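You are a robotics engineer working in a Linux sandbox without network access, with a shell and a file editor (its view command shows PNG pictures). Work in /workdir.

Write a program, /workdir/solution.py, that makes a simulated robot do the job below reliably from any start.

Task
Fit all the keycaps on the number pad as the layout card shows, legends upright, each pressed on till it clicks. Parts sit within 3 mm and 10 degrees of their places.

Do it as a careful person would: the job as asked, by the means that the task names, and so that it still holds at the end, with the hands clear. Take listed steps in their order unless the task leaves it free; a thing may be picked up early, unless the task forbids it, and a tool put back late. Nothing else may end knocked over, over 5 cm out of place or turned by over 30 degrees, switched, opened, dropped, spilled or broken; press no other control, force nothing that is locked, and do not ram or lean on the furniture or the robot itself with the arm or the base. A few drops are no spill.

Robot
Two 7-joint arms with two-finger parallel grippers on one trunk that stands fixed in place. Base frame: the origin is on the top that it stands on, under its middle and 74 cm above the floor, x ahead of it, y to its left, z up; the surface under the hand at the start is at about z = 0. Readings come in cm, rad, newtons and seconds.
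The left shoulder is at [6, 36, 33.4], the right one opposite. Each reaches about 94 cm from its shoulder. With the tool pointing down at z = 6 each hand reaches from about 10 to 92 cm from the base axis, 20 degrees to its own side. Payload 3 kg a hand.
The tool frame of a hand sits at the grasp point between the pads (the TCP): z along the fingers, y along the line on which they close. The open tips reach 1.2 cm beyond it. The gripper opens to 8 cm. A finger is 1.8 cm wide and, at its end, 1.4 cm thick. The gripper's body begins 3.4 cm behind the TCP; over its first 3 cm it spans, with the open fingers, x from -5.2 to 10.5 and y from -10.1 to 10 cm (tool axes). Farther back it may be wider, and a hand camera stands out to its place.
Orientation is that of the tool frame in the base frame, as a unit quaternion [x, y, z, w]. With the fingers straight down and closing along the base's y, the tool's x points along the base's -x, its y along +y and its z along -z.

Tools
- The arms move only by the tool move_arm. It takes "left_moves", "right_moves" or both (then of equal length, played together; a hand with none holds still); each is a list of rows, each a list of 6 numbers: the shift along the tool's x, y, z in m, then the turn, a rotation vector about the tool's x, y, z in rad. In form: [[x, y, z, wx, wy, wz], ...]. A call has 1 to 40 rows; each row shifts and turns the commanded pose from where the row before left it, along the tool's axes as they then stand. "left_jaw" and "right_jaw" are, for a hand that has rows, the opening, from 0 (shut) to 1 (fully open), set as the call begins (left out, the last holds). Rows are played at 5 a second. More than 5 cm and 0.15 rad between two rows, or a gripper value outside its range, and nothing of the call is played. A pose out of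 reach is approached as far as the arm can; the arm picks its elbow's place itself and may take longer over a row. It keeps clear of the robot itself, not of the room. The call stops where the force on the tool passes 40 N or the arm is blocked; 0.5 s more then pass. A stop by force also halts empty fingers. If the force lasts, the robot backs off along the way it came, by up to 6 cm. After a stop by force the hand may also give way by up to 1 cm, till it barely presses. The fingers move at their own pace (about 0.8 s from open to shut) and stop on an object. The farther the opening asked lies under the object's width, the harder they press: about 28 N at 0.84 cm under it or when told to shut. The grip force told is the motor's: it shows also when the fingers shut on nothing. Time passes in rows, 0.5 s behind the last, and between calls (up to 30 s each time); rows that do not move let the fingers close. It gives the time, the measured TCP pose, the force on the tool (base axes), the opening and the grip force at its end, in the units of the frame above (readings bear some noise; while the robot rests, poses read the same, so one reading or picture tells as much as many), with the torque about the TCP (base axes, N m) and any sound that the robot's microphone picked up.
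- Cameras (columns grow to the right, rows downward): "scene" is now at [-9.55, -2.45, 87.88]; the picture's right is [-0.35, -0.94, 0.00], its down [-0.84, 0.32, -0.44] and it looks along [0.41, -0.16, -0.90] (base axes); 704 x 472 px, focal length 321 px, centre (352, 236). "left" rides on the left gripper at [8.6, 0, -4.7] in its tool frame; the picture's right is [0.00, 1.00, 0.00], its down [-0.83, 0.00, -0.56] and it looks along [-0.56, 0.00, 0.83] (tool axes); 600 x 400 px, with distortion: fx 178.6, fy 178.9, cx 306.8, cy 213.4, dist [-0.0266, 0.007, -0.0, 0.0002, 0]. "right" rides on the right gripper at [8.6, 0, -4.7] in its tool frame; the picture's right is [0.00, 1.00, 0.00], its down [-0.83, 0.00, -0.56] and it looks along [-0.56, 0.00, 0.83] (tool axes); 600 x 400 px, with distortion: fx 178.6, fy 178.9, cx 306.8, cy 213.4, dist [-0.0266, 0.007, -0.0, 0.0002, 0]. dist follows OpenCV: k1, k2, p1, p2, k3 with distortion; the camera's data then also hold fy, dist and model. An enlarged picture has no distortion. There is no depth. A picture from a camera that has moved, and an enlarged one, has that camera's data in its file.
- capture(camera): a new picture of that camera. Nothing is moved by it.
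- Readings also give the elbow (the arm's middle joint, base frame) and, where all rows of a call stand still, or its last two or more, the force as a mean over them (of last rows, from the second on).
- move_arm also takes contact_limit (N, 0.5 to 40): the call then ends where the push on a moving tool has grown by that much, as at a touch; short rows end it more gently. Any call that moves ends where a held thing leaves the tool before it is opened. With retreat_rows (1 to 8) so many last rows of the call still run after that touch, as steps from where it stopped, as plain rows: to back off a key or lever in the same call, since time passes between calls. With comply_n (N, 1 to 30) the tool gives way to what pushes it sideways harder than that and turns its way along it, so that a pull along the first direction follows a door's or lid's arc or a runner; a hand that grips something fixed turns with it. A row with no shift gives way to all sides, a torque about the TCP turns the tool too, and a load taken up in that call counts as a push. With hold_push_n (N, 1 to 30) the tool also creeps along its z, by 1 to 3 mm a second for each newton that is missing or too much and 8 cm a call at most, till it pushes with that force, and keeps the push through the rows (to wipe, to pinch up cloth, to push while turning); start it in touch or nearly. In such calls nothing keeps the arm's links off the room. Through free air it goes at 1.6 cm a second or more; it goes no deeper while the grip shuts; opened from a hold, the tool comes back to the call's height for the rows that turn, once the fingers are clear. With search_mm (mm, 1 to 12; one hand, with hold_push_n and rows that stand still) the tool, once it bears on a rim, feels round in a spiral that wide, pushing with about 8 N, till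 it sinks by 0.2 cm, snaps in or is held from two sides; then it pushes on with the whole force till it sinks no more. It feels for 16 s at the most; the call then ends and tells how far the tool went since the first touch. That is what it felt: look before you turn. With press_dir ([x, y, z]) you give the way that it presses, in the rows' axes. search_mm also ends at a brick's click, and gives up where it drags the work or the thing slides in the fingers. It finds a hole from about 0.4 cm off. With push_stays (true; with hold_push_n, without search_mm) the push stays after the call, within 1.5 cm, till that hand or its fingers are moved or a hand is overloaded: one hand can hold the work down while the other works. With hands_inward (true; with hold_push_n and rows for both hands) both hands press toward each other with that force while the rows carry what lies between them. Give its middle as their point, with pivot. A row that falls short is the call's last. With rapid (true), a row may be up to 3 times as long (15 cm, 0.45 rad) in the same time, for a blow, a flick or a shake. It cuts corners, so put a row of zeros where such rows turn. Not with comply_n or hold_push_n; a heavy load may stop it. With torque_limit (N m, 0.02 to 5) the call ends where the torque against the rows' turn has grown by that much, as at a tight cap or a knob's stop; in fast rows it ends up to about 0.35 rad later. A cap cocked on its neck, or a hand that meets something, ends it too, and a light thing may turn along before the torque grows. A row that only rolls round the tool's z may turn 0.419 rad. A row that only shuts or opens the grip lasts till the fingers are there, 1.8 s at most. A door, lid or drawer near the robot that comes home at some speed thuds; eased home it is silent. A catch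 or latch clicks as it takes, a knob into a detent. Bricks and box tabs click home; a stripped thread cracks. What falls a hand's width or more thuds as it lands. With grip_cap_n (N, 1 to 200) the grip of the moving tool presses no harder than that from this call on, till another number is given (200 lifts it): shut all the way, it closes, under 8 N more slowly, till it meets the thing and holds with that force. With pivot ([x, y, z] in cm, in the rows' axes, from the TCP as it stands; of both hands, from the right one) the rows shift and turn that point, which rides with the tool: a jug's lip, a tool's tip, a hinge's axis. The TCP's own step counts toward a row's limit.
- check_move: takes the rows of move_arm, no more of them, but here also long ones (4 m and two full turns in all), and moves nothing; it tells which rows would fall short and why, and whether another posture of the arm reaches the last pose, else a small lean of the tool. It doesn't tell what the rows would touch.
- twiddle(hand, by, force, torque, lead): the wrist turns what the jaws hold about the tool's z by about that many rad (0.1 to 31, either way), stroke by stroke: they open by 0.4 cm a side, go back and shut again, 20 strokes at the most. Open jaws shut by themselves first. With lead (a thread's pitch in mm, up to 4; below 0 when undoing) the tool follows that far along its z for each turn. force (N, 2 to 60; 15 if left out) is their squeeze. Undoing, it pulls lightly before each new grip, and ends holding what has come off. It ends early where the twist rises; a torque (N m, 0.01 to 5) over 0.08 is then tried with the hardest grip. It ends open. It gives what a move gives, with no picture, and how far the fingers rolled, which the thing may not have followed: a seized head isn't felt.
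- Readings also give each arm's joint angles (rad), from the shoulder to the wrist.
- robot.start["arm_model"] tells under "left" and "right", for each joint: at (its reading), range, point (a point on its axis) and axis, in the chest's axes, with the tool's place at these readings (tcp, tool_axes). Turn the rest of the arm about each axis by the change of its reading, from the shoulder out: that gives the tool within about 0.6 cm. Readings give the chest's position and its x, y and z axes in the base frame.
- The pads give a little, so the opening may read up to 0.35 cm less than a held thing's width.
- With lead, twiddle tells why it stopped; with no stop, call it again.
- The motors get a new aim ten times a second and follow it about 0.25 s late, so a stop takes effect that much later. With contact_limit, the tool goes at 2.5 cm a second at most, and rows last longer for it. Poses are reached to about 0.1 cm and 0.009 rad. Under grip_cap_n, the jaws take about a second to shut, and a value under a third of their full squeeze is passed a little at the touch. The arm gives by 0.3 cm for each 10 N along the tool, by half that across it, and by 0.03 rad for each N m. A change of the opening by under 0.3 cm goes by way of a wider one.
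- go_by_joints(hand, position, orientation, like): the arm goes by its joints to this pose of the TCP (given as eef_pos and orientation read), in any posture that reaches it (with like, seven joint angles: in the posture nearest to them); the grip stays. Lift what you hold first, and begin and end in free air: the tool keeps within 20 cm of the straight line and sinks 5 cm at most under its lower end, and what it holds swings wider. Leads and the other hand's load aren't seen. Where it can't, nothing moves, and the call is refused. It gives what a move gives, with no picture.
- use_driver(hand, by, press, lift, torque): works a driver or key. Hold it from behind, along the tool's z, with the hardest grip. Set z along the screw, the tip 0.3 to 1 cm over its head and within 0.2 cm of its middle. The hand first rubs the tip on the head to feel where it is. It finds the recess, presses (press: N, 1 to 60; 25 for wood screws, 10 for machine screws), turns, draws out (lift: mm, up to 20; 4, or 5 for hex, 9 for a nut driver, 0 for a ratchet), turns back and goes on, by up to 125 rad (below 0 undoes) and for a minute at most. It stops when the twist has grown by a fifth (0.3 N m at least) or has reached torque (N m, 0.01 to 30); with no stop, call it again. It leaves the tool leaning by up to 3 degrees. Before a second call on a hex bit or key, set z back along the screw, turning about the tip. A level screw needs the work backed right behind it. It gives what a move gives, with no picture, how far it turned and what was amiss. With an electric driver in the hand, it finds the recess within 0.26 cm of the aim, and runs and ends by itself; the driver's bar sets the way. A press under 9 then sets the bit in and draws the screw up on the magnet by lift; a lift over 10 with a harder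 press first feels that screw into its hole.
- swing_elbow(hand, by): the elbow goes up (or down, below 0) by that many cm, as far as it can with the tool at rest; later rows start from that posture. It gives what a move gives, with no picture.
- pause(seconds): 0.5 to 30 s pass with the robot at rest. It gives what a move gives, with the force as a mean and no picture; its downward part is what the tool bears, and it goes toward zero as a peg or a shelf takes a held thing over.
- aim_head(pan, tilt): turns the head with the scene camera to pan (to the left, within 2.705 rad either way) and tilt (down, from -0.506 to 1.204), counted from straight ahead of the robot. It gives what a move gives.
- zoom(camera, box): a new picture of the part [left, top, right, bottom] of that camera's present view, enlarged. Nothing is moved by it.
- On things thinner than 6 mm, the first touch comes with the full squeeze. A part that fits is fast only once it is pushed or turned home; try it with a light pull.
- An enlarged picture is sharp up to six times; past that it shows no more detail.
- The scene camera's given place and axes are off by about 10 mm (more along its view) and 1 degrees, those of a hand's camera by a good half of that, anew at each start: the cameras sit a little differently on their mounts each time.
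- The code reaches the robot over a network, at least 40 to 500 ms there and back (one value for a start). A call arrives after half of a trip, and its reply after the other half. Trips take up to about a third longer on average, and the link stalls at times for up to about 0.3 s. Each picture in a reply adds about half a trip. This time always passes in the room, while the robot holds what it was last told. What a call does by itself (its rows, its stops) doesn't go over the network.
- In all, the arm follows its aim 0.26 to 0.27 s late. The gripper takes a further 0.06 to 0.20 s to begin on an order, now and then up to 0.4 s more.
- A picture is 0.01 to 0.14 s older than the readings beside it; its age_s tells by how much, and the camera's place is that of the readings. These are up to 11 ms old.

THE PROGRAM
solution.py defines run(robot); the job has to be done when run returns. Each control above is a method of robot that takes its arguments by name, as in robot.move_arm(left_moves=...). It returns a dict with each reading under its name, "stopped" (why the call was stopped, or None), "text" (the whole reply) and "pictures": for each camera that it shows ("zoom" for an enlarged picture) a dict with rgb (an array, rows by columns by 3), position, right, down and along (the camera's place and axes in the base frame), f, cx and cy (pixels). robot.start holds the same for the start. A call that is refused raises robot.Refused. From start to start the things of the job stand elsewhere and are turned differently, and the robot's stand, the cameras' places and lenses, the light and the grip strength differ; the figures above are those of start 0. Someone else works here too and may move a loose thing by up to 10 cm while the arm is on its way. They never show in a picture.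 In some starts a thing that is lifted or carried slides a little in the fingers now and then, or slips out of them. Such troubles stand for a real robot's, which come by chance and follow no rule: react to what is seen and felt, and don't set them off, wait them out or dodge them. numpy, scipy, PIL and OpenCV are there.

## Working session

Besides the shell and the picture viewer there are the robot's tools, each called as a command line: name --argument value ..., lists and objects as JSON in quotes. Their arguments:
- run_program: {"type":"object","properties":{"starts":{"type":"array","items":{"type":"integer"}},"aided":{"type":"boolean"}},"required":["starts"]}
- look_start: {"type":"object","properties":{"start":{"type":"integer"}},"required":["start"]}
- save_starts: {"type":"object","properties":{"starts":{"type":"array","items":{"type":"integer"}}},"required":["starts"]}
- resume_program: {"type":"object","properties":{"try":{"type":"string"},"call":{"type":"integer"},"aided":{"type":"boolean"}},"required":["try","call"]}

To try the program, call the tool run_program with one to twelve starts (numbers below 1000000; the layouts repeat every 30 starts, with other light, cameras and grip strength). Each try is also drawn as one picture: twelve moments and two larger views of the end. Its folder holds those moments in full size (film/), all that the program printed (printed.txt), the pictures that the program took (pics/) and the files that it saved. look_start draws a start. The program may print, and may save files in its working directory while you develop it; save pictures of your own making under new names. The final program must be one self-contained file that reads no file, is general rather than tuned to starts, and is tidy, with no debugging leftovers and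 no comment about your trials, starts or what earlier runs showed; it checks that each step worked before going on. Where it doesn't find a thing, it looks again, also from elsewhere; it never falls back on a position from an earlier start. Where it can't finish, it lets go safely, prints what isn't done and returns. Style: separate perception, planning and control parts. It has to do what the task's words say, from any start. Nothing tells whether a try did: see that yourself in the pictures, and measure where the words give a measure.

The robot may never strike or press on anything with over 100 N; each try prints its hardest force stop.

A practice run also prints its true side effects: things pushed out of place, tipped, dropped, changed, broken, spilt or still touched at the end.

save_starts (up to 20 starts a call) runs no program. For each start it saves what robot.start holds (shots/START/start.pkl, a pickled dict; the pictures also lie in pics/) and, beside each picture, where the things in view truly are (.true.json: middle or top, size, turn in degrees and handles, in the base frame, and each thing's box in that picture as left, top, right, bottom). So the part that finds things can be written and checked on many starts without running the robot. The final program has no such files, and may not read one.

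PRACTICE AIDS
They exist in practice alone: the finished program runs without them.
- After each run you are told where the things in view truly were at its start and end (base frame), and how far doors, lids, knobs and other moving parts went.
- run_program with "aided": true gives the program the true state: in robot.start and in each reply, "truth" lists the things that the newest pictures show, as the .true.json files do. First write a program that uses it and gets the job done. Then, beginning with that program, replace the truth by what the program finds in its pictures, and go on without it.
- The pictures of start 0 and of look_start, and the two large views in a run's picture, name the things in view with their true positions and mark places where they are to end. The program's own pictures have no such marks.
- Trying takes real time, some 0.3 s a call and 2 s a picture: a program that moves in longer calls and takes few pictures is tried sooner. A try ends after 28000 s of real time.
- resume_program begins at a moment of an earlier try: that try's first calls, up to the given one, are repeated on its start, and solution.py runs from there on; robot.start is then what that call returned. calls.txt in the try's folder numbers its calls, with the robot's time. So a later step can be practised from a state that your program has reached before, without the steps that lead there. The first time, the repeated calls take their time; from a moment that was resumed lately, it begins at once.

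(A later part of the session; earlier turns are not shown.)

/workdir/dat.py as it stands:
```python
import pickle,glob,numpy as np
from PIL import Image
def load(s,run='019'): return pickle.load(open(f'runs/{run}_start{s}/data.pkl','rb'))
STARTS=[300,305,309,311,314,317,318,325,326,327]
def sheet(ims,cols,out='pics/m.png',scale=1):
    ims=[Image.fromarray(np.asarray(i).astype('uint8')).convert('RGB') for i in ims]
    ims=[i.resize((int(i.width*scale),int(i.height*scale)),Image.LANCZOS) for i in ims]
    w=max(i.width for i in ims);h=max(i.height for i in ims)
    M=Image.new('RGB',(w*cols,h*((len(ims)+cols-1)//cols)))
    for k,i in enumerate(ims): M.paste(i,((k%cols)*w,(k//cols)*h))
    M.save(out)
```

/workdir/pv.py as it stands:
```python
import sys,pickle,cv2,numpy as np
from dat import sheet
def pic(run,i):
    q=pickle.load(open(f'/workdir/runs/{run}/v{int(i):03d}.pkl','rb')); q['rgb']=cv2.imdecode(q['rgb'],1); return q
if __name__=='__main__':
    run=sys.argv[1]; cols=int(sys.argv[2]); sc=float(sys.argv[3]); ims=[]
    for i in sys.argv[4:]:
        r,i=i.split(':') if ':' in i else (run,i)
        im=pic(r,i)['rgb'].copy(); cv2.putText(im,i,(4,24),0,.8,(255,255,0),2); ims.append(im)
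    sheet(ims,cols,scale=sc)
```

```bash
cd /workdir; sed -n 400,750p src/p3.py
```

```text
    def recognise(self, views, point, reach):
        """The missing cap that fits the views best, if any does; of like caps, that with the nearest stem."""
        bench, kinds, finds = self.bench, {}, []
        marks = [(view, uncovered(view, self.pad, self.seated, self.legends)) for view in views]

        def free(points):
            return bench.free(points) & ~np.any([hides(view, seen, points) for view, seen in marks], 0)

        for key in self.missing:
            kinds.setdefault((self.legends[key].colour, *cap_size(key)), []).append(key)
        for (colour, *_), keys in kinds.items():
            cap, misfit = find_stray(views, keys[0], colour, bench.places_round(point, reach), free)
            if misfit < STRAY_MISFIT:
                key = min(keys, key=lambda key: np.linalg.norm(self.pad.cap(key).middle - cap.middle))
                finds.append((misfit, replace(cap, key=key)))
        return min(finds, key=lambda find: find[0])[1] if finds else None

    def on_floor(self, cap):
        """An upright cap fitted anew, at the level of what it stands on."""
        return fit_cap(replace(cap, position=np.r_[cap.position[:2], self.bench.floor(cap.position)]))[0]

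    def sight(self, arm, cap):
        """The exact pose of an upright cap, from close above it."""
        key = cap.key
        found = find_caps([arm.look(cap.middle, 3.5 + cap_size(key).sum() / 2)], self.legends, [key]).get(key)
        if found is None:
            self.forget(key)
            self.areas.insert(0, (key, cap.position))
            raise Setback('the cap is not where it was seen')
        found = self.on_floor(found)
        if key in self.glimpsed:
            self.scene_map.learn(self.glimpsed.pop(key).position, found.position)
        self.measured[key] = found
        if np.linalg.norm(found.position - cap.position) > 2 or abs(wrap(found.yaw - cap.yaw)) > 10:
            raise Setback('the cap has been moved')
        return found

    # ---- handling a cap --------------------------------------------------------------

    def descend(self, arm, cap, grip, way):
        """Go to the cap and lower the open fingers round it; gives the cap as last seen."""
        self.attempts[cap.key] += 1
        arm.travel(way, opening=grip.opening)
        if grip.sights(arm.side, cap):
            cap = self.sight(arm, cap)
        take = grip.pose(arm.side, cap)
        if self.bench.shortfall(take, [grip.opening], cap.key, grip.slant) > 0.15:
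            raise Setback('there is no room for the fingers')
        point = parts_at(take, grip.part)
        start = raised(take, cap.points[:, 2].max() + 0.7 - point[2], grip.slant)
        arm.travel([start], 1.0)
        arm.settle(grip.part, parts_at(start, grip.part), 0.12, 0.3, 3)
        self.forget(cap.key)
        self.note(cap.key, parts_at(take, grip.part * [1, 0.5, 1]))
        self.pressed.discard(cap.key)
        if arm.lower(arm.at(grip.part)[2] - point[2], 5, 0.2, grip.slant) and arm.at(grip.part)[2] > point[2] + 0.15:
            arm.move([start], 1.0)
            raise Setback('a finger met something')
        arm.settle(grip.part, point, 0.15, 0.05, 4)
        return cap

    def pick(self, arm, cap, grip, way):
        """Go to the cap, grip it and lift it."""
        cap = self.descend(arm, cap, grip, way)
        arm.set_fingers(0)
        clear = raised(arm.pose, 1.2, grip.slant)
        if not grip.holds(arm.opening):
            arm.set_fingers(arm.opening + FINGER_PLAY)
            arm.move([clear], 1.0)
            raise Setback('the fingers did not close on the cap as planned')
        arm.held = in_hand(cap, arm.position, arm.turn)
        arm.travel([clear, carrying_pose(clear, arm.held)], 1.0)
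        if arm.opening < EMPTY:
            raise Setback('the cap did not come along')

    def push(self, arm, cap, grip, way):
        """Go to the cap, and push it with one closing finger."""
        self.descend(arm, cap, grip, way)
        arm.set_fingers(grip.width + 0.3)
        arm.move([raised(arm.pose, 1.5, grip.slant)], 0.4)

    def release(self, arm):
        """Open the fingers a little, and draw them up clear of the cap."""
        arm.set_fingers(arm.opening + FINGER_PLAY)
        self.note(arm.held.key, arm.cap.middle)
        arm.held = None
        arm.move([raised(arm.pose, 0.7)], 0.2)
        arm.travel([hover_pose(arm.pose)], 1.5)

    def put_down(self, arm, skip=0):
        """Set the held cap on a free spot, passing over so many of the best."""
        for pose in laying_poses(self.bench, arm.side, arm.held, arm.opening, arm.pose)[skip:skip + 12]:
            way = self.find_route(arm, carrying_pose(pose, arm.held), [pose])
            if way:
                arm.travel(way, 3.0)
                arm.travel([raised(pose, 1.0)], 1.0)
                arm.lower(arm.position[2] - pose[2] + 0.05, 3)
                self.release(arm)
                return
        raise Setback('there is no place to put the cap down')

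    def over_stem(self, arm, grip, level):
        """The hand's pose that holds the cap over its stem, with its base at a level."""
        cap = self.pad.cap(arm.held.key, level)
        return for_arm(arm.side, pose_at(cap.position, cap.yaw + grip.twist, grip.pitch, arm.held.position))

    def hover(self, arm, grip):
        """Bring the held cap over its stem, and make sure of the hold, the pad and the stem."""
        key = arm.held.key
        for _ in range(4):
            if not self.go_to_any(arm, [stem_outlook(self.over_stem(arm, grip, RESTING_LEVEL), key)], step=3):
                raise Setback('there is no way to the pad')
            if arm.opening < grip.width - 0.12:
                raise Setback('the cap has slid in the fingers')
            stem = self.pad.place(KEY_XY[key], STEM_LEVEL)
            pad, seen = track_pad(arm.look(stem, 5), self.pad, self.seated, self.legends, arm.in_the_way())
            if pad is None:
                self.look_over_pad(arm)
                continue
            self.pad = pad
            if key not in seen and self.missing:
                self.spots.append((None, stem))
                raise Setback('the stem is covered')
            if np.linalg.norm(pad.place(KEY_XY[key], STEM_LEVEL) - stem) < 0.4:
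                return
        raise Setback('the pad does not lie still')

    def lay_on_stem(self, arm, grip):
        base, above = arm.held.position, self.pad.cap(arm.held.key, SEATED_TOP + 0.25).position
        # The fingertips may push the seated neighbours down, but not to the end of their travel.
        level = max(RESTING_LEVEL - 0.02, PRESSED_TOP + 0.06 + arm.at(base)[2] - arm.at(grip.part)[2])
        arm.move([self.over_stem(arm, grip, above[2])], 0.7)
        for tries_left in (2, 1, 0):
            arm.settle(base, above, 0.05, 0.2, 6)
            if arm.lower(arm.at(base)[2] - level, 4) and arm.at(base)[2] > level + 0.2:
                self.spots.append((None, above))
                raise Setback('something lies in the way on the pad')
            if arm.settle(base, np.r_[above[:2], level], 0.07, 0.1, 3) or not tries_left:
                break
            above[2] = level + 0.5
            arm.move([raised(arm.pose, 0.5)], 0.3)
        self.release(arm)

    def press(self, arm, key):
        """From above a cap that lies on its stem, press it home with the shut fingers."""
        cap = self.pad.cap(key, RESTING_LEVEL)
        if not shows_cap(arm.look(cap.middle, 3.5), cap, self.legends):
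            raise Setback('the cap does not lie right on its stem')
        start = cap.place([0, 0, CAP_HEIGHT + 0.4])
        arm.set_fingers(0)
        arm.move([pose_at(start, *arm.pose[3:], PRESS)], 1.0)
        arm.settle(PRESS, start, 0.12, 0.2, 3)
        arm.clicked = False
        for force in (5, 7, 9):
            arm.lower(arm.at(PRESS)[2] - PRESSED_TOP + 0.35, force, 0.06)
            level = arm.at(PRESS)[2]
            if arm.clicked or level > PRESSED_TOP + 0.27:
                break
        arm.move([raised(arm.pose, 0.8)], 0.2)
        arm.travel([drawn_back(raised(arm.pose, 1.5), 0)], 1.5)
        if not arm.clicked and level > PRESSED_TOP + 0.06:
            raise Setback('the cap did not go home')
        self.seated.add(key)

    def let_go(self, arm):
        """Get rid of a held cap: on a free spot, or else gently on what lies below."""
        with suppress(*TROUBLES):
            arm.move([carrying_pose(arm.pose, arm.held)], 1.0, still=4)
        for skip in (0, 6, 18):
            with suppress(*TROUBLES):
                if arm.held and arm.opening > EMPTY:
                    if skip:
                        self.enter(arm)
                    self.put_down(arm, skip)
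        if arm.held and arm.opening > EMPTY:
            arm.lower(arm.cap.points[:, 2].min(), 3, 0.3)
        if arm.held:
            self.areas.insert(0, (arm.held.key, arm.cap.position * [1, 1, 0]))
            arm.held = None
            arm.set_fingers(arm.opening + FINGER_PLAY)

    # ---- the steps; each gives whether the arm had a way to do it --------------------

    def seat(self, arm, cap, grip):
        take, put = grip.pose(arm.side, cap), grip.pose(arm.side, self.pad.cap(cap.key))
        above = raised(take, CLEAR_LEVEL)
        onward = next(routes(self.bench, above, stem_outlook(put, cap.key)), None)
        way = onward and self.find_route(arm, grip.outlook(take), [take, above, *onward, raised(put, -0.5)])
        if way:
            self.pick(arm, cap, grip, way)
            self.hover(arm, grip)
            self.lay_on_stem(arm, grip)
            self.press(arm, cap.key)
        return bool(way)

    def fetch(self, arm, cap, grip):
        take = grip.pose(arm.side, cap)
        clear = raised(take, 1.2, grip.slant)
        way = self.find_route(arm, grip.outlook(take), [clear, take, clear, lifted(clear, CLEAR_LEVEL - 1)])
        if way and grip.pushes:
            self.push(arm, cap, grip, way)
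        elif way:
            self.pick(arm, cap, grip, way)
            self.put_down(arm)
        if way:
            self.enter(arm)
        return bool(way)

    def finish(self, arm, cap, pose):
        if not self.go_to_any(arm, [pose], opening=2.2):
            return False
        self.pressed.add(cap.key)
        self.forget(cap.key)
        self.note(cap.key, cap.middle)
        self.press(arm, cap.key)
        return True

    # ---- the order of work -----------------------------------------------------------

    def options(self):
        """What can be done next, the most pressing first: (step, arm, cap, its argument, the hand's pose)."""
        bench = self.bench
        caps = [cap for key, cap in bench.caps.items() if self.attempts[key] < ATTEMPTS]
        on_pad = [cap for cap in caps if bench.height(cap.points, cap.key).max() > 1.5 and not cap.sighting]
        resting = [cap for cap in on_pad if cap.key not in self.pressed
                   and np.linalg.norm(cap.middle - self.pad.cap(cap.key, RESTING_LEVEL).middle) < 0.35]

        def ranked(step, caps, ways):
            options = [(cost + 2.5 * arm.parked, step, arm, cap, way) for cap in caps for arm in self.arms
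                       for cost, way in ways(bench, arm.side, cap)]
            return [option[1:] for option in cheapest_first(options)]

        yield from ranked(self.finish, resting, pressing_poses)
        for cap in on_pad:
            yield from ranked(self.fetch, [cap], fetching_grips)
        yield from ranked(self.seat, [cap for cap in caps if cap.sighting], seating_grips)
        for cap in sorted(caps, key=lambda cap: np.linalg.norm(cap.middle - CENTRE)):
            if cap.key in self.measured:
                yield from ranked(self.fetch, [cap], fetching_grips)

    def untried(self, arm, cap, pose):
        return not any(side == arm.side and (abs(pose - other) < share * np.array([1, 1, 0.3, 7, 3])).all()
                       for side, other, share in self.tried[cap.key])

    def step(self):
        """Do the next thing; gives whether there was any."""
        wanted = self.missing and self.missing | {None}
        self.areas, self.spots = ([lead for lead in leads if lead[0] in wanted] for leads in (self.areas, self.spots))
        if self.spots:
            self.inspect(self.spots.pop(0)[1])
            return True
        if self.areas:
            self.scan(*self.areas.pop(0))
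            return True
        for step, arm, cap, way in self.options():
            pose = way.pose(arm.side, cap) if isinstance(way, Grip) else way
            if self.untried(arm, cap, pose):
                if arm.parked:
                    self.enter(arm)
                    return True
                self.tried[cap.key].append((arm.side, pose, 1.0))
                if step(arm, cap, way):
                    return True
                self.tried[cap.key][-1] = arm.side, pose, 0.15
        for key in list(self.glimpsed)[:1]:
            self.note(key, self.bench.caps[key].middle)
            self.forget(key)
        return bool(self.spots)

    def recover(self):
        """After a setback: empty the working hand, and bring its arm into a fresh posture."""
        for arm in self.arms:
            if not arm.parked:
                with suppress(*TROUBLES):
                    if arm.held:
                        self.let_go(arm)
                    arm.rise(8, 1.0)
                    self.enter(arm)

    def take_stock(self):
        """Find everything anew."""
        self.survey(0)
        self.look_over_pad(self.arm_over(self.pad.place([0, 0], STEM_LEVEL), 16))
        self.spots.append((None, self.pad.place([0, 0], STEM_LEVEL)))

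    def work(self):
        """Go on step by step, as long as there is anything to do."""
        setbacks = 0
        for _ in range(400):
            done = len(self.seated)
            try:
                if setbacks >= PATIENCE:
                    setbacks = 0
                    self.take_stock()
                if not self.step():
                    return
            except TROUBLES:
                setbacks += 1
                self.recover()
            if len(self.seated) > done:
                setbacks = 0

    def prepare(self):
        for arm in self.arms:
            arm.rise(38)
        for arm in sorted(self.arms, key=lambda arm: -arm.position[1] * OUTWARD[arm.side]):
            arm.swing(STATIONS[1:])
            arm.parked = True
        self.read_card()
        for pan in (0, 0.2, -0.2):
            with suppress(*TROUBLES):
                seen = self.survey(pan).place([0, 0], 0)
                for arm in self.arms:
                    self.calibrate(arm)
                if np.linalg.norm(seen - self.pad.place([0, 0], 0)) < 4:
                    self.scene_map.learn(seen, self.pad.place([0, 0], 0))
                    return
        raise Setback('the hand cameras could not be set against the pad')

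    def do(self):
        self.prepare()
        self.work()
        for _ in range(3):
            if len(self.seated) < len(KEYS):
                with suppress(*TROUBLES):
                    self.take_stock()
                self.tried, self.attempts = {key: [] for key in KEYS}, dict.fromkeys(KEYS, 0)
                self.work()
        self.seated &= set(self.look_over_pad(self.arm_over(self.pad.place([0, 0], STEM_LEVEL), 16)))

    def clear_away(self):
        for arm in self.arms:
            with suppress(*TROUBLES):
                if arm.held:
                    self.let_go(arm)
                arm.rise(38)


def run(robot):
    job = Job(robot)
    try:
        job.do()
    except (*TROUBLES, robot.Refused) as trouble:
        print(f'Stopped: {trouble}.')
    job.clear_away()
    left = [f'row {GRID[key][1] + 1}, column {GRID[key][0] + 1}' for key in KEYS if key not in job.seated]
    print('Not done: the caps in ' + '; '.join(left) if left else 'All the caps are fitted.')
```

```bash
cd /workdir; tail -25 runs/046_start5022/log.txt | cut -c1-220; grep -n "dot" runs/046_start5022/log.txt | cut -c1-200; python3 pv.py 046_start5022 1 1.5 93
```

```text
[602 p86 1008s]     lower 5 True pinch 3.06 F [0.9, 0.1, 1.0] click
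[604 p86 1011s] inspect [25.0, -38.3, 0.8] ['four']
[607 p87 1014s]   still missing []
[607 p87 1014s] fetch left four [25.0, -38.4, 0.6] -121 tilt 0 (345, -14, 2.15, -0.1, [0.71, 0.0], 0, '')
[610 p88 1021s]   sight [25.12, -38.35, 0.0] -120.8 ('err', [0.02, 0.15, -0.03], 0.2, 'tilt', 0)
[614 p88 1027s]     lower 5 False pinch 0.83 F [-0.4, 0.1, 0.4] 
[618 p88 1034s]   held [0.87, -0.0, 1.72] opening 1.52
[622 p88 1043s]     lower 3 True pinch 0.93 F [-0.4, 0.1, 1.1] 
[622 p88 1043s]   release [16.21, -10.27, -0.01] tilt 0 off [-11.19, -6.69, -2.25] opening 1.52
[625 p88 1048s]   enter left
[627 p88 1054s] inspect [16.2, -10.3, 0.5] ['four']
[630 p89 1057s]   still missing []
[630 p89 1057s] seat left four [16.1, -10.2, 0.6] -178 tilt 0 (0, 15, 1.4, 0.12, [-0.71, 0.0], 0, '')
[633 p90 1063s]   sight [16.17, -10.2, 0.0] -177.6 ('err', [-0.03, 0.1, -0.03], 0.4, 'tilt', 0)
[636 p90 1068s]     lower 5 False pinch 0.61 F [0.5, 0.6, 0.1] 
[641 p90 1075s]   held [-0.87, 0.0, 1.93] opening 1.41
[644 p91 1079s]   track [-0.04, 0.07, -0.12] 5
[648 p91 1086s]     lower 4 False pinch 3.15 F [-0.3, -1.5, 1.1] 
[648 p91 1086s]   release [27.42, -3.52, 2.45] tilt 0 off [0.04, 0.0, 0.21] opening 1.41
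[652 p92 1090s]   shows True 0.98 [0.0, 0.0, 0.0] ('err', [-0.02, 0.08, -0.03], -1.0, 'tilt', 0)
[656 p92 1100s]     lower 5 True pinch 3.16 F [0.1, 1.0, 1.2] click
[662 p93 1105s]   track [0.04, -0.08, 5.41] 16
[662 p93 1105s]   pad Pad(x=27.414272220571398, y=-6.25345612457874, yaw=-90.58570100498218) 16
[663 p93 1109s] Not done: the caps in row 5, column 3
[663 p93 1109s] real 1269
19:[112 p34 162s] seat right dot [41.7, 19.6, 0.8] -92 tilt 0 (90, 15, 1.4, 0.12, [-0.71, 0.0], 0, '')
```

View /workdir/pics/m.png

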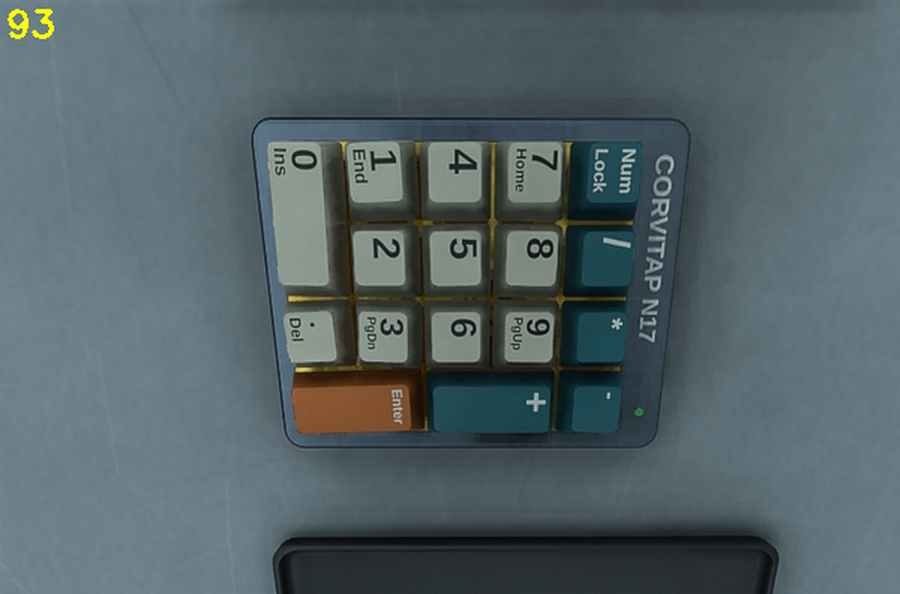

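```bash
cd /workdir; grep -v "lower\|track\|  sight\|held \[\|  enter" runs/046_start5025/log.txt | cut -c1-190 | sed -n 1,230p
```

```text
[25 p15 21s] survey Pad(x=26.999999999999993, y=3.0000000000006253, yaw=-90) 17 trays 2 boards 2 tents [[[45.3, -19.1], [45.7, 22.3]], [[54.6, 33.2], [54.6, 73.4]]] areas []
[49 p22 56s] calibrated 7 [0.514, 0.755, -0.017, 0.001, 0.005, -0.009, -0.0] 0.0063 Pad(x=27.39749076812384, y=3.4683347714960595, yaw=-90.07635426660396)
[78 p29 100s] calibrated 7 [0.079, 0.723, -0.408, -0.009, 0.01, 0.001, -0.0] 0.0168 Pad(x=27.572851800897713, y=3.5478876487358857, yaw=-89.6874959878296)
[78 p29 100s] seat right dot [24.9, 24.0, 0.8] -118 tilt 0 (180, 15, 1.4, 0.12, [-0.71, 0.0], 0, '')
[91 p31 124s]   release [23.62, 2.59, 2.38] tilt 0 off [0.01, 0.02, 0.14] opening 1.41
[95 p32 128s]   shows True 0.95 [0.0, -0.03, 0.0] ('err', [-0.49, -21.43, 1.97], 27.3, 'tilt', 0)
[100 p32 139s] seat right two [17.0, 8.9, 0.8] -57 tilt 0 (270, 15, 1.4, 0.12, [-0.71, 0.0], 0, '')
[114 p34 162s]   release [25.56, 4.55, 2.5] tilt 0 off [-0.04, 0.01, 0.26] opening 1.35
[118 p35 166s]   shows False 0.38 [0.36, -0.3, 0.0] ('err', [1.31, 0.14, 0.17], 9.3, 'tilt', 88)
[118 p35 166s] !! setback: the cap does not lie right on its stem
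[120 p35 172s] inspect [25.6, 4.5, 3.1] ['two']
[135 p40 184s]   stray two 5 20888 0.487 ([24.28, 4.42, 2.69], 'tilt', 89, ('err', [-0.02, 0.02, -0.11], -179.5, 'tilt', 88))
[135 p40 184s]   still missing []
[135 p40 184s] fetch right two [24.3, 4.4, 2.7] 81 tilt 89 (300, -14, 2.45, -0.1, [0.71, 0.0], 0, '')
[150 p40 218s]   release [16.24, -11.37, 1.47] tilt 38 off [-9.37, -15.91, -0.77] opening 2.35
[155 p40 226s] inspect [16.0, -11.1, 1.9] ['two']
[170 p45 237s]   stray two 5 1536 0.361 ([15.43, -11.55, 0.6], 'tilt', 103, ('err', [0.03, 0.15, -0.2], -178.7, 'tilt', 103))
[170 p45 237s]   still missing []
[170 p45 237s] seat right seven [35.9, -18.8, 0.8] -174 tilt 0 (180, 15, 1.4, 0.12, [-0.71, 0.0], 0, '')
[188 p47 266s]   release [29.4, 6.31, 2.42] tilt 1 off [0.01, 0.02, 0.18] opening 1.43
[192 p48 271s]   shows True 0.99 [0.03, 0.0, 0.0] ('err', [0.09, -0.01, -0.03], 0.6, 'tilt', 0)
[199 p48 283s] seat right zero [25.7, -13.6, 0.8] -88 tilt 0 (180, 15, 1.4, 0.12, [-0.71, 0.0], 0, '')
[215 p50 305s]   release [23.61, 5.35, 2.48] tilt 0 off [-0.0, 0.0, 0.24] opening 1.41
[219 p51 309s]   shows True 0.95 [0.09, -0.06, 0.0] ('err', [0.01, 0.05, -0.03], 2.6, 'tilt', 0)
[227 p51 322s] seat right one [32.3, 20.6, 0.8] 73 tilt 0 (90, 15, 1.4, 0.12, [-0.71, 0.0], 0, '')
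[248 p53 352s]   release [25.5, 6.54, 2.41] tilt 1 off [0.0, 0.01, 0.17] opening 1.41
[252 p54 357s]   shows False 0.22 [0.21, -0.15, 0.0] ('err', [-0.8, -0.37, 0.07], -17.3, 'tilt', 63)
[252 p54 357s] !! setback: the cap does not lie right on its stem
[254 p54 362s] inspect [25.5, 6.5, 3.0] ['one']
[269 p59 375s]   stray one 5 20586 0.499 ([26.37, 6.93, 2.78], 'tilt', 64, ('err', [0.07, 0.03, -0.12], 90.3, 'tilt', 63))
[269 p59 375s]   still missing []
[269 p59 375s] fetch right one [26.4, 6.9, 2.8] 18 tilt 64 (180, -14, 2.22, -0.1, [0.71, 0.0], 0, '')
[280 p59 413s]   release [14.88, 10.76, 0.54] tilt 10 off [-10.62, 4.23, -1.7] opening 1.72
[285 p59 422s] inspect [14.9, 10.7, 1.1] ['one']
[288 p60 425s]   still missing []
[288 p60 425s] seat right eight [41.8, -29.6, 0.8] -171 tilt 0 (270, 15, 1.4, 0.12, [-0.71, 0.0], 0, '')
[305 p62 454s]   release [29.52, 4.51, 2.38] tilt 1 off [-0.03, 0.02, 0.14] opening 1.39
[309 p63 458s]   shows False 0.21 [0.06, 0.15, 0.0] ('err', [-0.55, -0.0, 0.17], -0.4, 'tilt', 64)
[309 p63 458s] !! setback: the cap does not lie right on its stem
[311 p63 465s] inspect [29.5, 4.5, 3.0] ['eight']
[326 p68 478s]   stray eight 5 20564 0.474 ([30.22, 4.52, 2.67], 'tilt', 66, ('err', [0.12, 0.02, -0.13], 88.6, 'tilt', 64))
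[326 p68 478s]   still missing []
[326 p68 478s] fetch right eight [30.2, 4.5, 2.7] 0 tilt 66 (165, -28, 2.07, 0.01, [0.72, 0.0], 0, '')
[338 p68 508s] !! STOP stopped in row 9 (right hand): the held thing left the tool; the commanded pose is now the
[338 p68 508s] !! setback: the right arm was stopped in row 9 (right hand): the held thing left the tool; the commanded pose is
[342 p68 518s] inspect [30.2, 4.5, 2.7] ['eight']
[357 p73 532s]   stray eight 5 20542 0.803 ([24.17, 4.55, 3.71], 'tilt', 43, ('err', [5.37, -14.25, 3.11], 71.8, 'tilt', 0))
[357 p73 532s]   still missing ['eight']
[357 p73 532s] scan [20.1, 12.2, 0.0] ['eight']
[360 p74 544s]   spots [[18.8, 18.7, 0.7], [27.7, 3.5, 2.3]]
[360 p74 544s] inspect [18.8, 18.7, 0.7] ['eight']
[363 p75 546s]   still missing []
[363 p75 546s] seat right eight [19.0, 18.9, 0.6] -70 tilt 0 (90, 15, 1.4, 0.12, [-0.71, 0.0], 0, '')
[381 p77 576s]   release [29.27, 4.69, 2.44] tilt 0 off [-0.02, 0.04, 0.2] opening 1.42
[385 p78 580s]   shows False 0.24 [-0.3, 0.03, 0.0] ('err', [0.19, -0.16, -0.03], 7.9, 'tilt', 37)
[385 p78 580s] !! setback: the cap does not lie right on its stem
[387 p78 585s] inspect [29.3, 4.8, 3.0] ['eight']
[402 p83 599s]   stray eight 5 20618 0.508 ([29.2, 4.87, 2.92], 'tilt', 37, ('err', [0.1, 0.07, -0.08], 14.0, 'tilt', 37))
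[402 p83 599s]   still missing []
[402 p83 599s] finish right eight [29.2, 4.9, 2.9] -83 tilt 37 [29.29, 4.29, 7.42, 90.91, 15.0]
[405 p84 610s]   shows False 0.4 [-0.31, 0.36, 0.0] ('err', [0.19, -0.16, -0.03], 7.9, 'tilt', 37)
[405 p84 610s] !! setback: the cap does not lie right on its stem
[425 p97 624s] survey Pad(x=26.999999999999993, y=3.0000000000006253, yaw=-90) 12 trays 2 boards 2 tents [[[45.3, -19.1], [45.7, 22.6]], [[54.1, 33.2], [54.6, 73.4]]] areas [[7.0, 0.0, 0.0],
[432 p98 646s]   pad Pad(x=27.38577024165103, y=3.4699808674692236, yaw=-89.50371015845523) 16
[432 p98 646s] inspect [27.4, 3.5, 2.3] ['two', 'eight']
[447 p103 660s]   stray two 5 20542 0.506 ([29.02, 4.74, 2.99], 'tilt', 38, ('err', [13.62, 16.44, 2.19], -27.8, 'tilt', 103))
[447 p103 660s]   stray two 5 20400 0.764 ([23.68, 4.84, 3.83], 'tilt', 76, ('err', [8.28, 16.54, 3.03], 151.3, 'tilt', 103))
[447 p103 660s]   still missing ['two']
[447 p103 660s] scan [7.0, 0.0, 0.0] ['two']
[450 p104 678s]   spots [[15.5, -11.8, 0.7]]
[450 p104 678s] inspect [15.5, -11.8, 0.7] ['two']
[465 p109 689s]   stray two 5 1536 0.252 ([15.34, -11.69, 0.69], 'tilt', 103, ('err', [-0.06, 0.01, -0.11], -179.8, 'tilt', 103))
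[465 p109 689s]   still missing []
[465 p109 689s] fetch left eight [29.0, 4.7, 3.0] 6 tilt 38 (285, 15, 2.47, -0.1, [-0.71, 0.0], 0, '')
[477 p109 717s]   release [28.04, -10.96, 0.47] tilt 7 off [-1.24, -15.4, -1.77] opening 1.62
[483 p109 727s] inspect [28.0, -10.9, 1.0] ['eight']
[486 p110 730s]   still missing []
[486 p110 730s] seat left eight [28.0, -10.9, 1.0] -127 tilt 0 (0, 15, 1.4, 0.12, [-0.71, 0.0], 0, '')
[489 p111 734s] !! setback: the cap has been moved
[492 p111 740s] seat left eight [28.6, -14.3, 1.0] -128 tilt 0 (0, 15, 1.4, 0.12, [-0.71, 0.0], 0, '')
[495 p112 745s] !! setback: the cap is not where it was seen
[498 p112 751s] scan [28.6, -14.3, 0.4] ['eight']
[501 p113 753s]   spots [[29.6, -19.9, 0.7], [27.4, 3.5, 2.3]]
[501 p113 753s] inspect [29.6, -19.9, 0.7] ['eight']
[504 p114 756s]   still missing []
[504 p114 756s] seat left eight [29.5, -19.9, 1.0] -126 tilt 0 (90, 15, 1.4, 0.12, [-0.71, 0.0], 0, '')
[518 p116 778s]   release [29.3, 4.49, 2.43] tilt 0 off [0.02, 0.06, 0.19] opening 1.41
[522 p117 783s]   shows True 0.96 [0.0, -0.03, 0.0] ('err', [-0.02, -0.08, -0.03], 0.5, 'tilt', 0)
[528 p117 794s] seat left four [30.2, -24.7, 0.8] 140 tilt 0 (90, 15, 1.4, 0.12, [-0.71, 0.0], 0, '')
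[545 p119 821s]   release [27.41, 6.37, 2.37] tilt 1 off [0.02, 0.05, 0.13] opening 1.42
[549 p120 825s]   shows True 0.98 [-0.03, -0.03, 0.0] ('err', [-0.01, -0.08, -0.03], 0.5, 'tilt', 0)
[554 p120 836s] seat left star [18.9, -1.0, 0.8] 48 tilt 0 (270, 15, 1.4, 0.12, [-0.71, 0.0], 0, '')
[569 p122 859s]   release [31.25, 2.55, 2.48] tilt 0 off [0.02, -0.04, 0.24] opening 1.41
[573 p123 863s]   shows True 0.98 [0.0, -0.03, 0.0] ('err', [0.03, -0.01, -0.03], -0.4, 'tilt', 0)
[580 p123 875s] seat left minus [18.5, -5.2, 0.8] 86 tilt 0 (90, 15, 1.4, 0.12, [-0.71, 0.0], 0, '')
[597 p125 901s]   release [31.23, 0.61, 2.46] tilt 0 off [0.01, -0.01, 0.22] opening 1.43
[601 p126 905s]   shows True 0.98 [0.0, 0.0, 0.0] ('err', [0.03, -0.08, -0.03], 1.5, 'tilt', 0)
[607 p126 916s] seat left one [15.5, 11.0, 0.8] 148 tilt 0 (90, 15, 1.4, 0.12, [-0.71, 0.0], 0, '')
[633 p128 951s]   release [25.5, 6.35, 2.45] tilt 1 off [0.03, 0.05, 0.21] opening 1.41
[637 p129 955s]   shows True 0.97 [-0.03, -0.03, 0.0] ('err', [-0.02, 0.0, -0.03], -0.2, 'tilt', 0)
[643 p129 967s] seat left six [38.5, 3.8, 0.8] 76 tilt 0 (270, 15, 1.4, 0.12, [-0.71, 0.0], 0, '')
[660 p131 993s]   release [27.45, 2.54, 2.45] tilt 1 off [0.05, -0.02, 0.21] opening 1.41
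[664 p132 997s]   shows True 0.98 [0.03, 0.03, 0.0] ('err', [-0.0, -0.04, -0.03], -3.3, 'tilt', 0)
[669 p132 1007s] fetch left two [15.3, -11.7, 0.7] -146 tilt 103 (0, 40, 2.03, -0.1, [-0.75, 0.0], 0, '')
[672 p132 1007s]   refused
[672 p132 1007s] fetch left two [15.3, -11.7, 0.7] -146 tilt 103 (0, 28, 2.03, -0.1, [-0.72, 0.0], 0, '')
[684 p132 1033s]   release [16.53, -10.12, 0.62] tilt 47 off [-8.94, -14.56, -1.62] opening 1.77
[689 p132 1043s] inspect [16.1, -10.1, 1.0] ['two']
[692 p133 1046s]   still missing []
[692 p133 1046s] seat left two [16.6, -10.1, 0.6] 180 tilt 0 (0, 15, 1.4, 0.12, [-0.71, 0.0], 0, '')
[711 p135 1074s]   release [25.52, 4.43, 2.41] tilt 0 off [0.05, -0.01, 0.17] opening 1.42
[715 p136 1078s]   shows True 0.96 [-0.03, -0.03, 0.0] ('err', [-0.03, 0.05, -0.03], -3.3, 'tilt', 0)
[720 p136 1088s] inspect [14.4, -3.1, 0.8] ['five']
[723 p137 1091s]   still missing []
[723 p137 1091s] fetch left five [14.3, -3.2, 0.6] -44 tilt 0 (180, -14, 1.8, -0.1, [0.71, 0.0], 0, '')
[736 p138 1118s]   release [16.02, -9.98, -0.01] tilt 0 off [-11.36, -14.46, -2.25] opening 1.5
[741 p138 1129s] inspect [16.0, -10.0, 0.6] ['five']
[744 p139 1133s]   still missing []
[744 p139 1133s] seat left five [15.9, -10.0, 0.6] -30 tilt 0 (0, 15, 1.4, 0.12, [-0.71, 0.0], 0, '')
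[763 p141 1159s]   release [27.44, 4.44, 2.42] tilt 0 off [0.06, -0.01, 0.18] opening 1.42
[767 p142 1164s]   shows True 0.98 [-0.03, -0.03, 0.0] ('err', [-0.02, -0.05, -0.03], -0.2, 'tilt', 0)
[772 p142 1174s] inspect [11.8, 3.0, 0.8] ['enter']
[775 p143 1177s]   still missing []
[775 p143 1177s] seat left enter [11.8, 2.9, 0.6] -16 tilt 0 (0, 15, 3.3, 0.12, [-0.71, 0.0], 0, '')
[795 p145 1204s]   release [24.53, 0.6, 2.35] tilt 0 off [-0.06, -0.0, 0.11] opening 3.31
[799 p146 1208s]   shows True 0.98 [-0.06, -0.03, 0.0] ('err', [-0.01, 0.0, -0.03], 0.8, 'tilt', 0)
[806 p146 1221s] inspect [41.7, 7.9, 0.8] ['slash']
[809 p147 1224s]   still missing []
[809 p147 1224s] fetch left slash [41.6, 8.0, 0.6] 117 tilt 0 (90, 40, 1.8, -0.1, [-0.75, 0.0], 0, '')
[820 p148 1250s]   release [16.14, -10.05, 0.03] tilt 0 off [-15.07, -14.55, -2.21] opening 1.51
[825 p148 1258s] inspect [16.1, -10.1, 0.6] ['slash']
[828 p149 1261s]   still missing []
[828 p149 1261s] seat left slash [16.1, -10.1, 0.6] -150 tilt 0 (90, 15, 1.4, 0.12, [-0.71, 0.0], 0, '')
[847 p151 1286s]   release [31.19, 4.48, 2.43] tilt 0 off [0.02, 0.02, 0.19] opening 1.42
[851 p152 1290s]   shows True 0.98 [0.0, 0.0, 0.0] ('err', [-0.03, -0.05, -0.03], -0.4, 'tilt', 0)
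[856 p152 1301s] inspect [19.1, 21.9, 0.8] ['three']
[859 p153 1303s]   still missing []
[859 p153 1303s] fetch left three [19.1, 21.8, 0.6] 44 tilt 0 (285, 40, 2.15, -0.1, [-0.75, 0.0], 0, '')
[865 p154 1312s] !! setback: a finger met something
[868 p154 1318s] inspect [19.1, 21.8, 0.5] ['three']
[871 p155 1321s]   still missing []
[871 p155 1321s] fetch left three [19.1, 21.9, 0.6] 45 tilt 0 (285, 28, 2.15, -0.1, [-0.72, 0.0], 0, '')
[877 p156 1330s] !! setback: a finger met something
[880 p156 1336s] inspect [19.1, 21.9, 0.5] ['three']
[883 p157 1339s]   still missing []
[891 p157 1361s] fetch right three [19.1, 21.9, 0.6] 45 tilt 0 (105, -14, 2.15, -0.1, [0.71, 0.0], 0, '')
[894 p158 1366s] !! setback: there is no room for the fingers
[897 p158 1374s] fetch right three [19.4, 21.9, 0.6] 45 tilt 0 (120, -14, 2.38, -0.1, [0.71, 0.0], 0, '')
[910 p159 1397s]   release [16.89, 7.84, 0.02] tilt 0 off [-8.58, 5.36, -2.22] opening 1.54
[915 p159 1408s] inspect [16.9, 7.8, 0.6] ['three']
[918 p160 1410s]   still missing []
[918 p160 1410s] seat right three [17.2, 7.9, 0.6] 87 tilt 0 (90, 15, 1.4, 0.12, [-0.71, 0.0], 0, '')
[938 p162 1441s]   release [25.49, 2.73, 2.46] tilt 0 off [-0.05, 0.02, 0.22] opening 1.43
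[942 p163 1446s]   shows True 0.95 [-0.06, -0.03, 0.0] ('err', [0.04, 0.22, -0.03], 1.2, 'tilt', 0)
[947 p163 1457s] inspect [41.5, 16.6, 0.8] ['num lock']
[950 p164 1462s]   still missing []
[950 p164 1462s] fetch right num lock [41.7, 16.7, 0.6] 143 tilt 0 (15, 40, 2.15, -0.1, [-0.75, 0.0], 0, '')
[962 p165 1487s]   release [16.05, -10.1, -0.02] tilt 0 off [-15.12, -16.75, -2.26] opening 1.53
[967 p165 1496s] inspect [16.1, -10.1, 0.6] ['num lock']
[970 p166 1498s]   still missing []
[970 p166 1498s] seat right num lock [16.3, -9.9, 0.6] 20 tilt 0 (90, 15, 1.4, 0.12, [-0.71, 0.0], 0, '')
[984 p168 1521s]   release [31.18, 6.63, 2.38] tilt 0 off [-0.0, -0.01, 0.14] opening 1.42
[988 p169 1525s]   shows True 0.98 [-0.03, -0.03, 0.0] ('err', [-0.02, 0.23, -0.03], -0.1, 'tilt', 0)
[993 p169 1536s] inspect [15.0, -19.6, 0.8] ['plus']
[996 p170 1538s]   still missing []
[996 p170 1538s] fetch right plus [14.9, -19.6, 0.6] -18 tilt 0 (90, 40, 1.8, -0.1, [-0.75, 0.0], 0, '')
[1008 p171 1559s]   release [15.9, -9.98, -0.02] tilt 0 off [-12.52, -10.85, -2.26] opening 1.49
[1013 p171 1568s] inspect [15.9, -10.0, 0.5] ['plus']
[1016 p172 1571s]   still missing []
[1016 p172 1571s] seat right plus [15.9, -9.9, 0.6] -60 tilt 0 (90, 15, 1.4, 0.12, [-0.71, 0.0], 0, '')
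[1030 p174 1590s]   release [28.51, 0.86, 2.46] tilt 0 off [0.07, 0.01, 0.22] opening 1.4
[1034 p175 1594s]   shows False 0.43 [0.18, 0.0, 0.0] ('err', [0.04, -0.15, 0.07], -8.8, 'tilt', 37)
[1034 p175 1594s] !! setback: the cap does not lie right on its stem
[1036 p175 1599s] inspect [28.5, 0.9, 3.0] ['plus']
[1051 p180 1610s]   stray plus 5 19166 0.501 ([28.56, 1.06, 2.78], 'tilt', 39, ('err', [0.16, 0.06, -0.12], 172.6, 'tilt', 37))
[1051 p180 1610s]   still missing []
[1051 p180 1610s] finish right plus [28.6, 1.1, 2.8] 93 tilt 39 [28.08, 0.84, 7.42, 1.18, 15.0]
[1054 p181 1621s]   shows False 0.41 [0.21, 0.0, 0.0] ('err', [0.04, -0.15, 0.07], -8.8, 'tilt', 37)
[1054 p181 1621s] !! setback: the cap does not lie right on its stem
[1056 p181 1626s] inspect [28.6, 1.1, 2.8] ['plus']
[1071 p186 1638s]   stray plus 5 19166 0.491 ([28.53, 1.08, 2.79], 'tilt', 39, ('err', [0.13, 0.08, -0.11], -6.6, 'tilt', 37))
[1071 p186 1638s]   still missing []
[1071 p186 1638s] fetch right plus [28.5, 1.1, 2.8] -87 tilt 39 (180, 15, 3.98, 0.31, [-0.71, 0.0], 0, '')
[1079 p186 1660s] !! STOP stopped in row 3 (right hand): the held thing left the tool; the commanded pose is now the
[1079 p186 1660s] !! setback: the right arm was stopped in row 3 (right hand): the held thing left the tool; the commanded pose is
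[1083 p186 1668s] inspect [28.5, 1.1, 3.1] ['plus']
[1098 p191 1680s]   stray plus 5 19166 0.512 ([28.5, 0.72, 2.8], 'tilt', 0, ('err', [0.1, 0.02, -0.2], -0.1, 'tilt', 0))
[1098 p191 1680s]   still missing []
[1098 p191 1680s] finish right plus [28.5, 0.7, 2.8] -92 tilt 0 [28.45, 0.49, 7.42, 91.18, 15.0]
[1101 p192 1691s]   shows False 0.93 [0.04, -0.3, 0.0] ('err', [0.04, 0.15, -0.03], 3.2, 'tilt', 0)
[1101 p192 1691s] !! setback: the cap does not lie right on its stem
[1103 p192 1695s] inspect [28.5, 0.7, 2.8] ['plus']
[1118 p197 1706s]   stray plus 5 19158 0.479 ([28.46, 0.71, 2.82], 'tilt', 3, ('err', [0.06, 0.01, -0.18], -179.5, 'tilt', 0))
[1118 p197 1706s]   still missing []
[1118 p197 1706s] fetch right plus [28.5, 0.7, 2.8] 89 tilt 3 (90, -28, 2.0, -0.1, [0.72, 0.0], 0, '')
[1128 p197 1734s]   release [15.0, 10.99, 0.07] tilt 3 off [-13.44, 10.14, -2.17] opening 1.6
[1133 p197 1744s] inspect [15.0, 11.0, 0.6] ['plus']
[1136 p198 1747s]   still missing []
[1136 p198 1747s] seat right plus [15.2, 11.1, 0.6] -87 tilt 0 (270, 15, 1.4, 0.12, [-0.71, 0.0], 0, '')
[1154 p200 1773s]   release [28.64, 0.69, 2.45] tilt 0 off [0.02, -0.04, 0.21] opening 1.41
[1158 p201 1777s]   shows True 0.95 [0.03, 0.03, 0.0] ('err', [0.22, 0.02, -0.03], -0.2, 'tilt', 0)
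[1164 p201 1789s] inspect [24.5, 13.6, 0.8] ['nine']
[1167 p202 1791s]   still missing []
[1167 p202 1791s] seat right nine [24.5, 13.7, 1.0] -135 tilt 0 (180, 15, 1.4, 0.12, [-0.71, 0.0], 0, '')
[1184 p204 1815s]   release [29.39, 2.65, 2.44] tilt 0 off [-0.02, 0.07, 0.2] opening 1.4
[1188 p205 1819s]   shows True 0.95 [0.03, -0.03, 0.0] ('err', [0.1, -0.02, -0.03], 1.2, 'tilt', 0)
[1197 p206 1832s]   pad Pad(x=27.50578442784097, y=3.5361936890266157, yaw=-89.00369896993081) 17
[1198 p206 1835s] All the caps are fitted.
[1198 p206 1835s] real 1981
```

```bash
cd /workdir; grep -h "calibrated" runs/046_*/log.txt | cut -c1-170; echo; grep -v "lower\|track\|  sight\|held \[\|  enter" runs/046_start5030/log.txt | grep -B2 "!!" | cut -c1-190 | sed -n 1,90p
```

```text
[49 p22 59s] calibrated 7 [-0.12, 0.545, 0.533, -0.014, -0.003, -0.008, -0.0] 0.0075 Pad(x=18.565582371266423, y=-5.3419541570780185, yaw=97.26443193674857)
[78 p29 104s] calibrated 7 [0.365, -0.261, 0.498, -0.011, -0.008, 0.003, 0.0] 0.0051 Pad(x=18.562733816066057, y=-5.373539475176905, yaw=97.28137394274047)
[52 p24 55s] calibrated 7 [-0.521, -0.047, 0.589, -0.013, 0.001, -0.014, 0.0] 0.0054 Pad(x=27.39513166632529, y=-1.471746263613074, yaw=-90.0991715683782)
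[81 p31 96s] calibrated 7 [-0.655, -0.052, -1.445, -0.0, -0.006, 0.011, -0.0] 0.0064 Pad(x=27.379176045829375, y=-1.494976956297964, yaw=-90.08488125584145)
[49 p22 68s] calibrated 7 [-0.132, -0.206, -0.252, 0.012, 0.002, -0.006, -0.0] 0.0067 Pad(x=27.409383788057674, y=8.494367902506632, yaw=-89.9782355967819)
[78 p29 116s] calibrated 7 [0.085, 0.088, -0.395, -0.0, 0.004, -0.0, 0.0] 0.006 Pad(x=27.38644277035966, y=8.488317201661456, yaw=-90.00109388340276)
[49 p22 64s] calibrated 7 [0.246, -0.174, 0.155, -0.005, 0.002, 0.01, -0.0] 0.0089 Pad(x=27.37952503705529, y=-6.455012302888486, yaw=-90.16291193531094)
[78 p29 110s] calibrated 7 [-0.239, 0.151, -0.811, 0.004, -0.001, 0.007, -0.0] 0.0099 Pad(x=27.376212494522292, y=-6.449755574837513, yaw=-90.02333980352199)
[49 p22 52s] calibrated 6 [0.015, -0.429, 2.339, -0.006, 0.002, -0.001, -0.0] 0.0048 Pad(x=27.392645216522396, y=13.500701410785323, yaw=-90.01475341614879)
[80 p29 95s] calibrated 7 [-0.075, -0.034, 0.209, -0.004, -0.003, -0.002, -0.0] 0.0053 Pad(x=27.39332633629562, y=13.515013096176107, yaw=-90.07868573362076)
[49 p22 64s] calibrated 7 [0.756, -0.223, 1.384, 0.004, -0.0, 0.007, -0.0] 0.0081 Pad(x=27.393283706971612, y=8.489159013827573, yaw=-90.03878286280448)
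[78 p29 113s] calibrated 7 [-0.558, 0.233, -0.016, 0.004, 0.006, 0.015, -0.0] 0.0067 Pad(x=27.400699427345312, y=8.485940850695162, yaw=-90.11662003901142)
[49 p22 56s] calibrated 7 [0.514, 0.755, -0.017, 0.001, 0.005, -0.009, -0.0] 0.0063 Pad(x=27.39749076812384, y=3.4683347714960595, yaw=-90.07635426660396)
[78 p29 100s] calibrated 7 [0.079, 0.723, -0.408, -0.009, 0.01, 0.001, -0.0] 0.0168 Pad(x=27.572851800897713, y=3.5478876487358857, yaw=-89.6874959878296)
[49 p22 57s] calibrated 7 [0.622, 0.374, -0.397, 0.008, -0.0, 0.0, -0.0] 0.0072 Pad(x=30.501634075692493, y=4.9350601584277545, yaw=-90.83121550763774)
[78 p29 99s] calibrated 7 [-0.04, -0.373, -0.102, 0.0, -0.008, -0.007, -0.0] 0.0061 Pad(x=30.484722728795543, y=4.9169572758886115, yaw=-90.6336561375986)
[50 p22 59s] calibrated 7 [0.09, -0.174, 0.065, 0.001, -0.002, -0.005, -0.0] 0.0061 Pad(x=27.393136408441112, y=3.5000969839620564, yaw=-90.10080881215202)
[79 p29 102s] calibrated 7 [0.315, -0.308, -0.049, 0.0, 0.001, 0.016, 0.0] 0.0063 Pad(x=27.3740394775998, y=3.474224362861939, yaw=-90.17142207888303)
[49 p22 61s] calibrated 7 [0.406, -0.065, 0.63, -0.004, -0.005, 0.01, 0.0] 0.0076 Pad(x=21.05801071265445, y=2.883061422460639, yaw=-4.6938369305103205)
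[78 p29 107s] calibrated 7 [0.101, -0.5, 0.282, 0.002, 0.006, 0.002, -0.0] 0.0082 Pad(x=21.057983752544054, y=2.8855392087496416, yaw=-4.911566611577807)
[52 p24 57s] calibrated 7 [0.418, 0.217, 0.72, -0.001, -0.003, 0.001, -0.0] 0.0058 Pad(x=27.381978111087577, y=3.479723853834841, yaw=-90.03175614130895)
[81 p31 98s] calibrated 7 [1.084, -0.228, -1.619, 0.011, -0.007, -0.012, -0.0] 0.0182 Pad(x=27.19725434283924, y=3.4218934858829217, yaw=-89.41345950883932)
[49 p22 53s] calibrated 7 [-0.154, -0.008, -1.288, 0.004, -0.009, 0.01, 0.0] 0.0082 Pad(x=17.48901962622607, y=4.442424241667271, yaw=76.90167518975537)
[78 p29 93s] calibrated 7 [-0.28, 0.303, 0.894, -0.006, 0.005, 0.017, -0.0] 0.0061 Pad(x=17.495043459216607, y=4.418994254588774, yaw=76.92132269188109)

[123 p36 163s]   release [27.58, 6.15, 2.43] tilt 0 off [0.01, 0.0, 0.19] opening 1.42
[127 p37 167s]   shows False 0.26 [-0.36, -0.0, 0.0] ('err', [-0.03, 0.15, -0.03], 8.6, 'tilt', 36)
[127 p37 167s] !! setback: the cap does not lie right on its stem
--
[144 p42 184s] finish right four [27.5, 5.9, 3.0] -177 tilt 29 [27.58, 5.79, 7.42, 90.6, 15.0]
[147 p43 193s]   shows False 0.13 [-0.27, 0.36, 0.0] ('err', [-0.03, 0.15, -0.03], 8.6, 'tilt', 36)
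[147 p43 193s] !! setback: the cap does not lie right on its stem
--
[322 p64 451s]   release [31.25, 4.4, 2.45] tilt 0 off [0.0, 0.0, 0.21] opening 1.38
[326 p65 455s]   shows False 0.36 [-0.21, 0.09, 0.0] ('err', [0.05, 0.79, 0.17], 0.6, 'tilt', 62)
[326 p65 455s] !! setback: the cap does not lie right on its stem
--
[417 p84 574s]   release [31.03, 4.26, 2.39] tilt 0 off [-0.06, -0.0, 0.15] opening 1.43
[421 p85 578s]   shows False 0.45 [0.36, -0.03, 0.0] ('err', [0.79, 0.16, 0.17], -2.5, 'tilt', 56)
[421 p85 578s] !! setback: the cap does not lie right on its stem
--
[506 p109 688s]   release [25.36, 6.23, 2.44] tilt 0 off [0.02, 0.01, 0.2] opening 1.41
[510 p110 692s]   shows False 0.43 [-0.12, -0.21, 0.0] ('err', [-0.45, -0.18, 0.07], -1.4, 'tilt', 33)
[510 p110 692s] !! setback: the cap does not lie right on its stem
--
[527 p115 709s]   still missing []
[527 p115 709s] fetch right one [25.9, 6.1, 3.0] 2 tilt 40 (180, -14, 2.12, -0.1, [0.71, 0.0], 0, '')
[534 p115 740s] !! STOP stopped in row 3 (right hand): the held thing left the tool; the commanded pose is now the
[534 p115 740s] !! setback: the right arm was stopped in row 3 (right hand): the held thing left the tool; the commanded pose is
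--
[553 p120 760s] finish right one [25.6, 6.1, 3.0] 2 tilt 1 [25.35, 5.86, 7.42, 90.65, 15.0]
[556 p121 769s]   shows False 0.97 [0.24, 0.09, 0.0] ('err', [-0.15, -0.18, -0.03], -1.4, 'tilt', 0)
[556 p121 769s] !! setback: the cap does not lie right on its stem
--
[618 p141 867s]   still missing []
[618 p141 867s] fetch left slash [30.4, 4.1, 2.7] 92 tilt 62 (270, -14, 2.01, 0.37, [0.71, 0.0], 0, '')
[624 p141 880s] !! STOP stopped in row 3 (left hand): the held thing left the tool; the commanded pose is now the 
[624 p141 880s] !! setback: the left arm was stopped in row 3 (left hand): the held thing left the tool; the commanded pose is n
--
[643 p146 901s]   still missing []
[643 p146 901s] fetch left slash [30.4, 4.1, 2.7] -178 tilt 51 (0, 15, 2.04, 0.37, [-0.71, 0.0], 0, '')
[649 p146 921s] !! STOP stopped in row 3 (left hand): the held thing left the tool; the commanded pose is now the 
[649 p146 921s] !! setback: the left arm was stopped in row 3 (left hand): the held thing left the tool; the commanded pose is n
--
[668 p151 944s]   still missing []
[668 p151 944s] fetch left slash [30.4, 4.0, 2.6] -84 tilt 41 (15, -14, 2.39, -0.1, [0.71, 0.0], 0, '')
[676 p151 966s] !! STOP stopped in row 4 (left hand): the held thing left the tool; the commanded pose is now the 
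[676 p151 966s] !! setback: the left arm was stopped in row 4 (left hand): the held thing left the tool; the commanded pose is n
```

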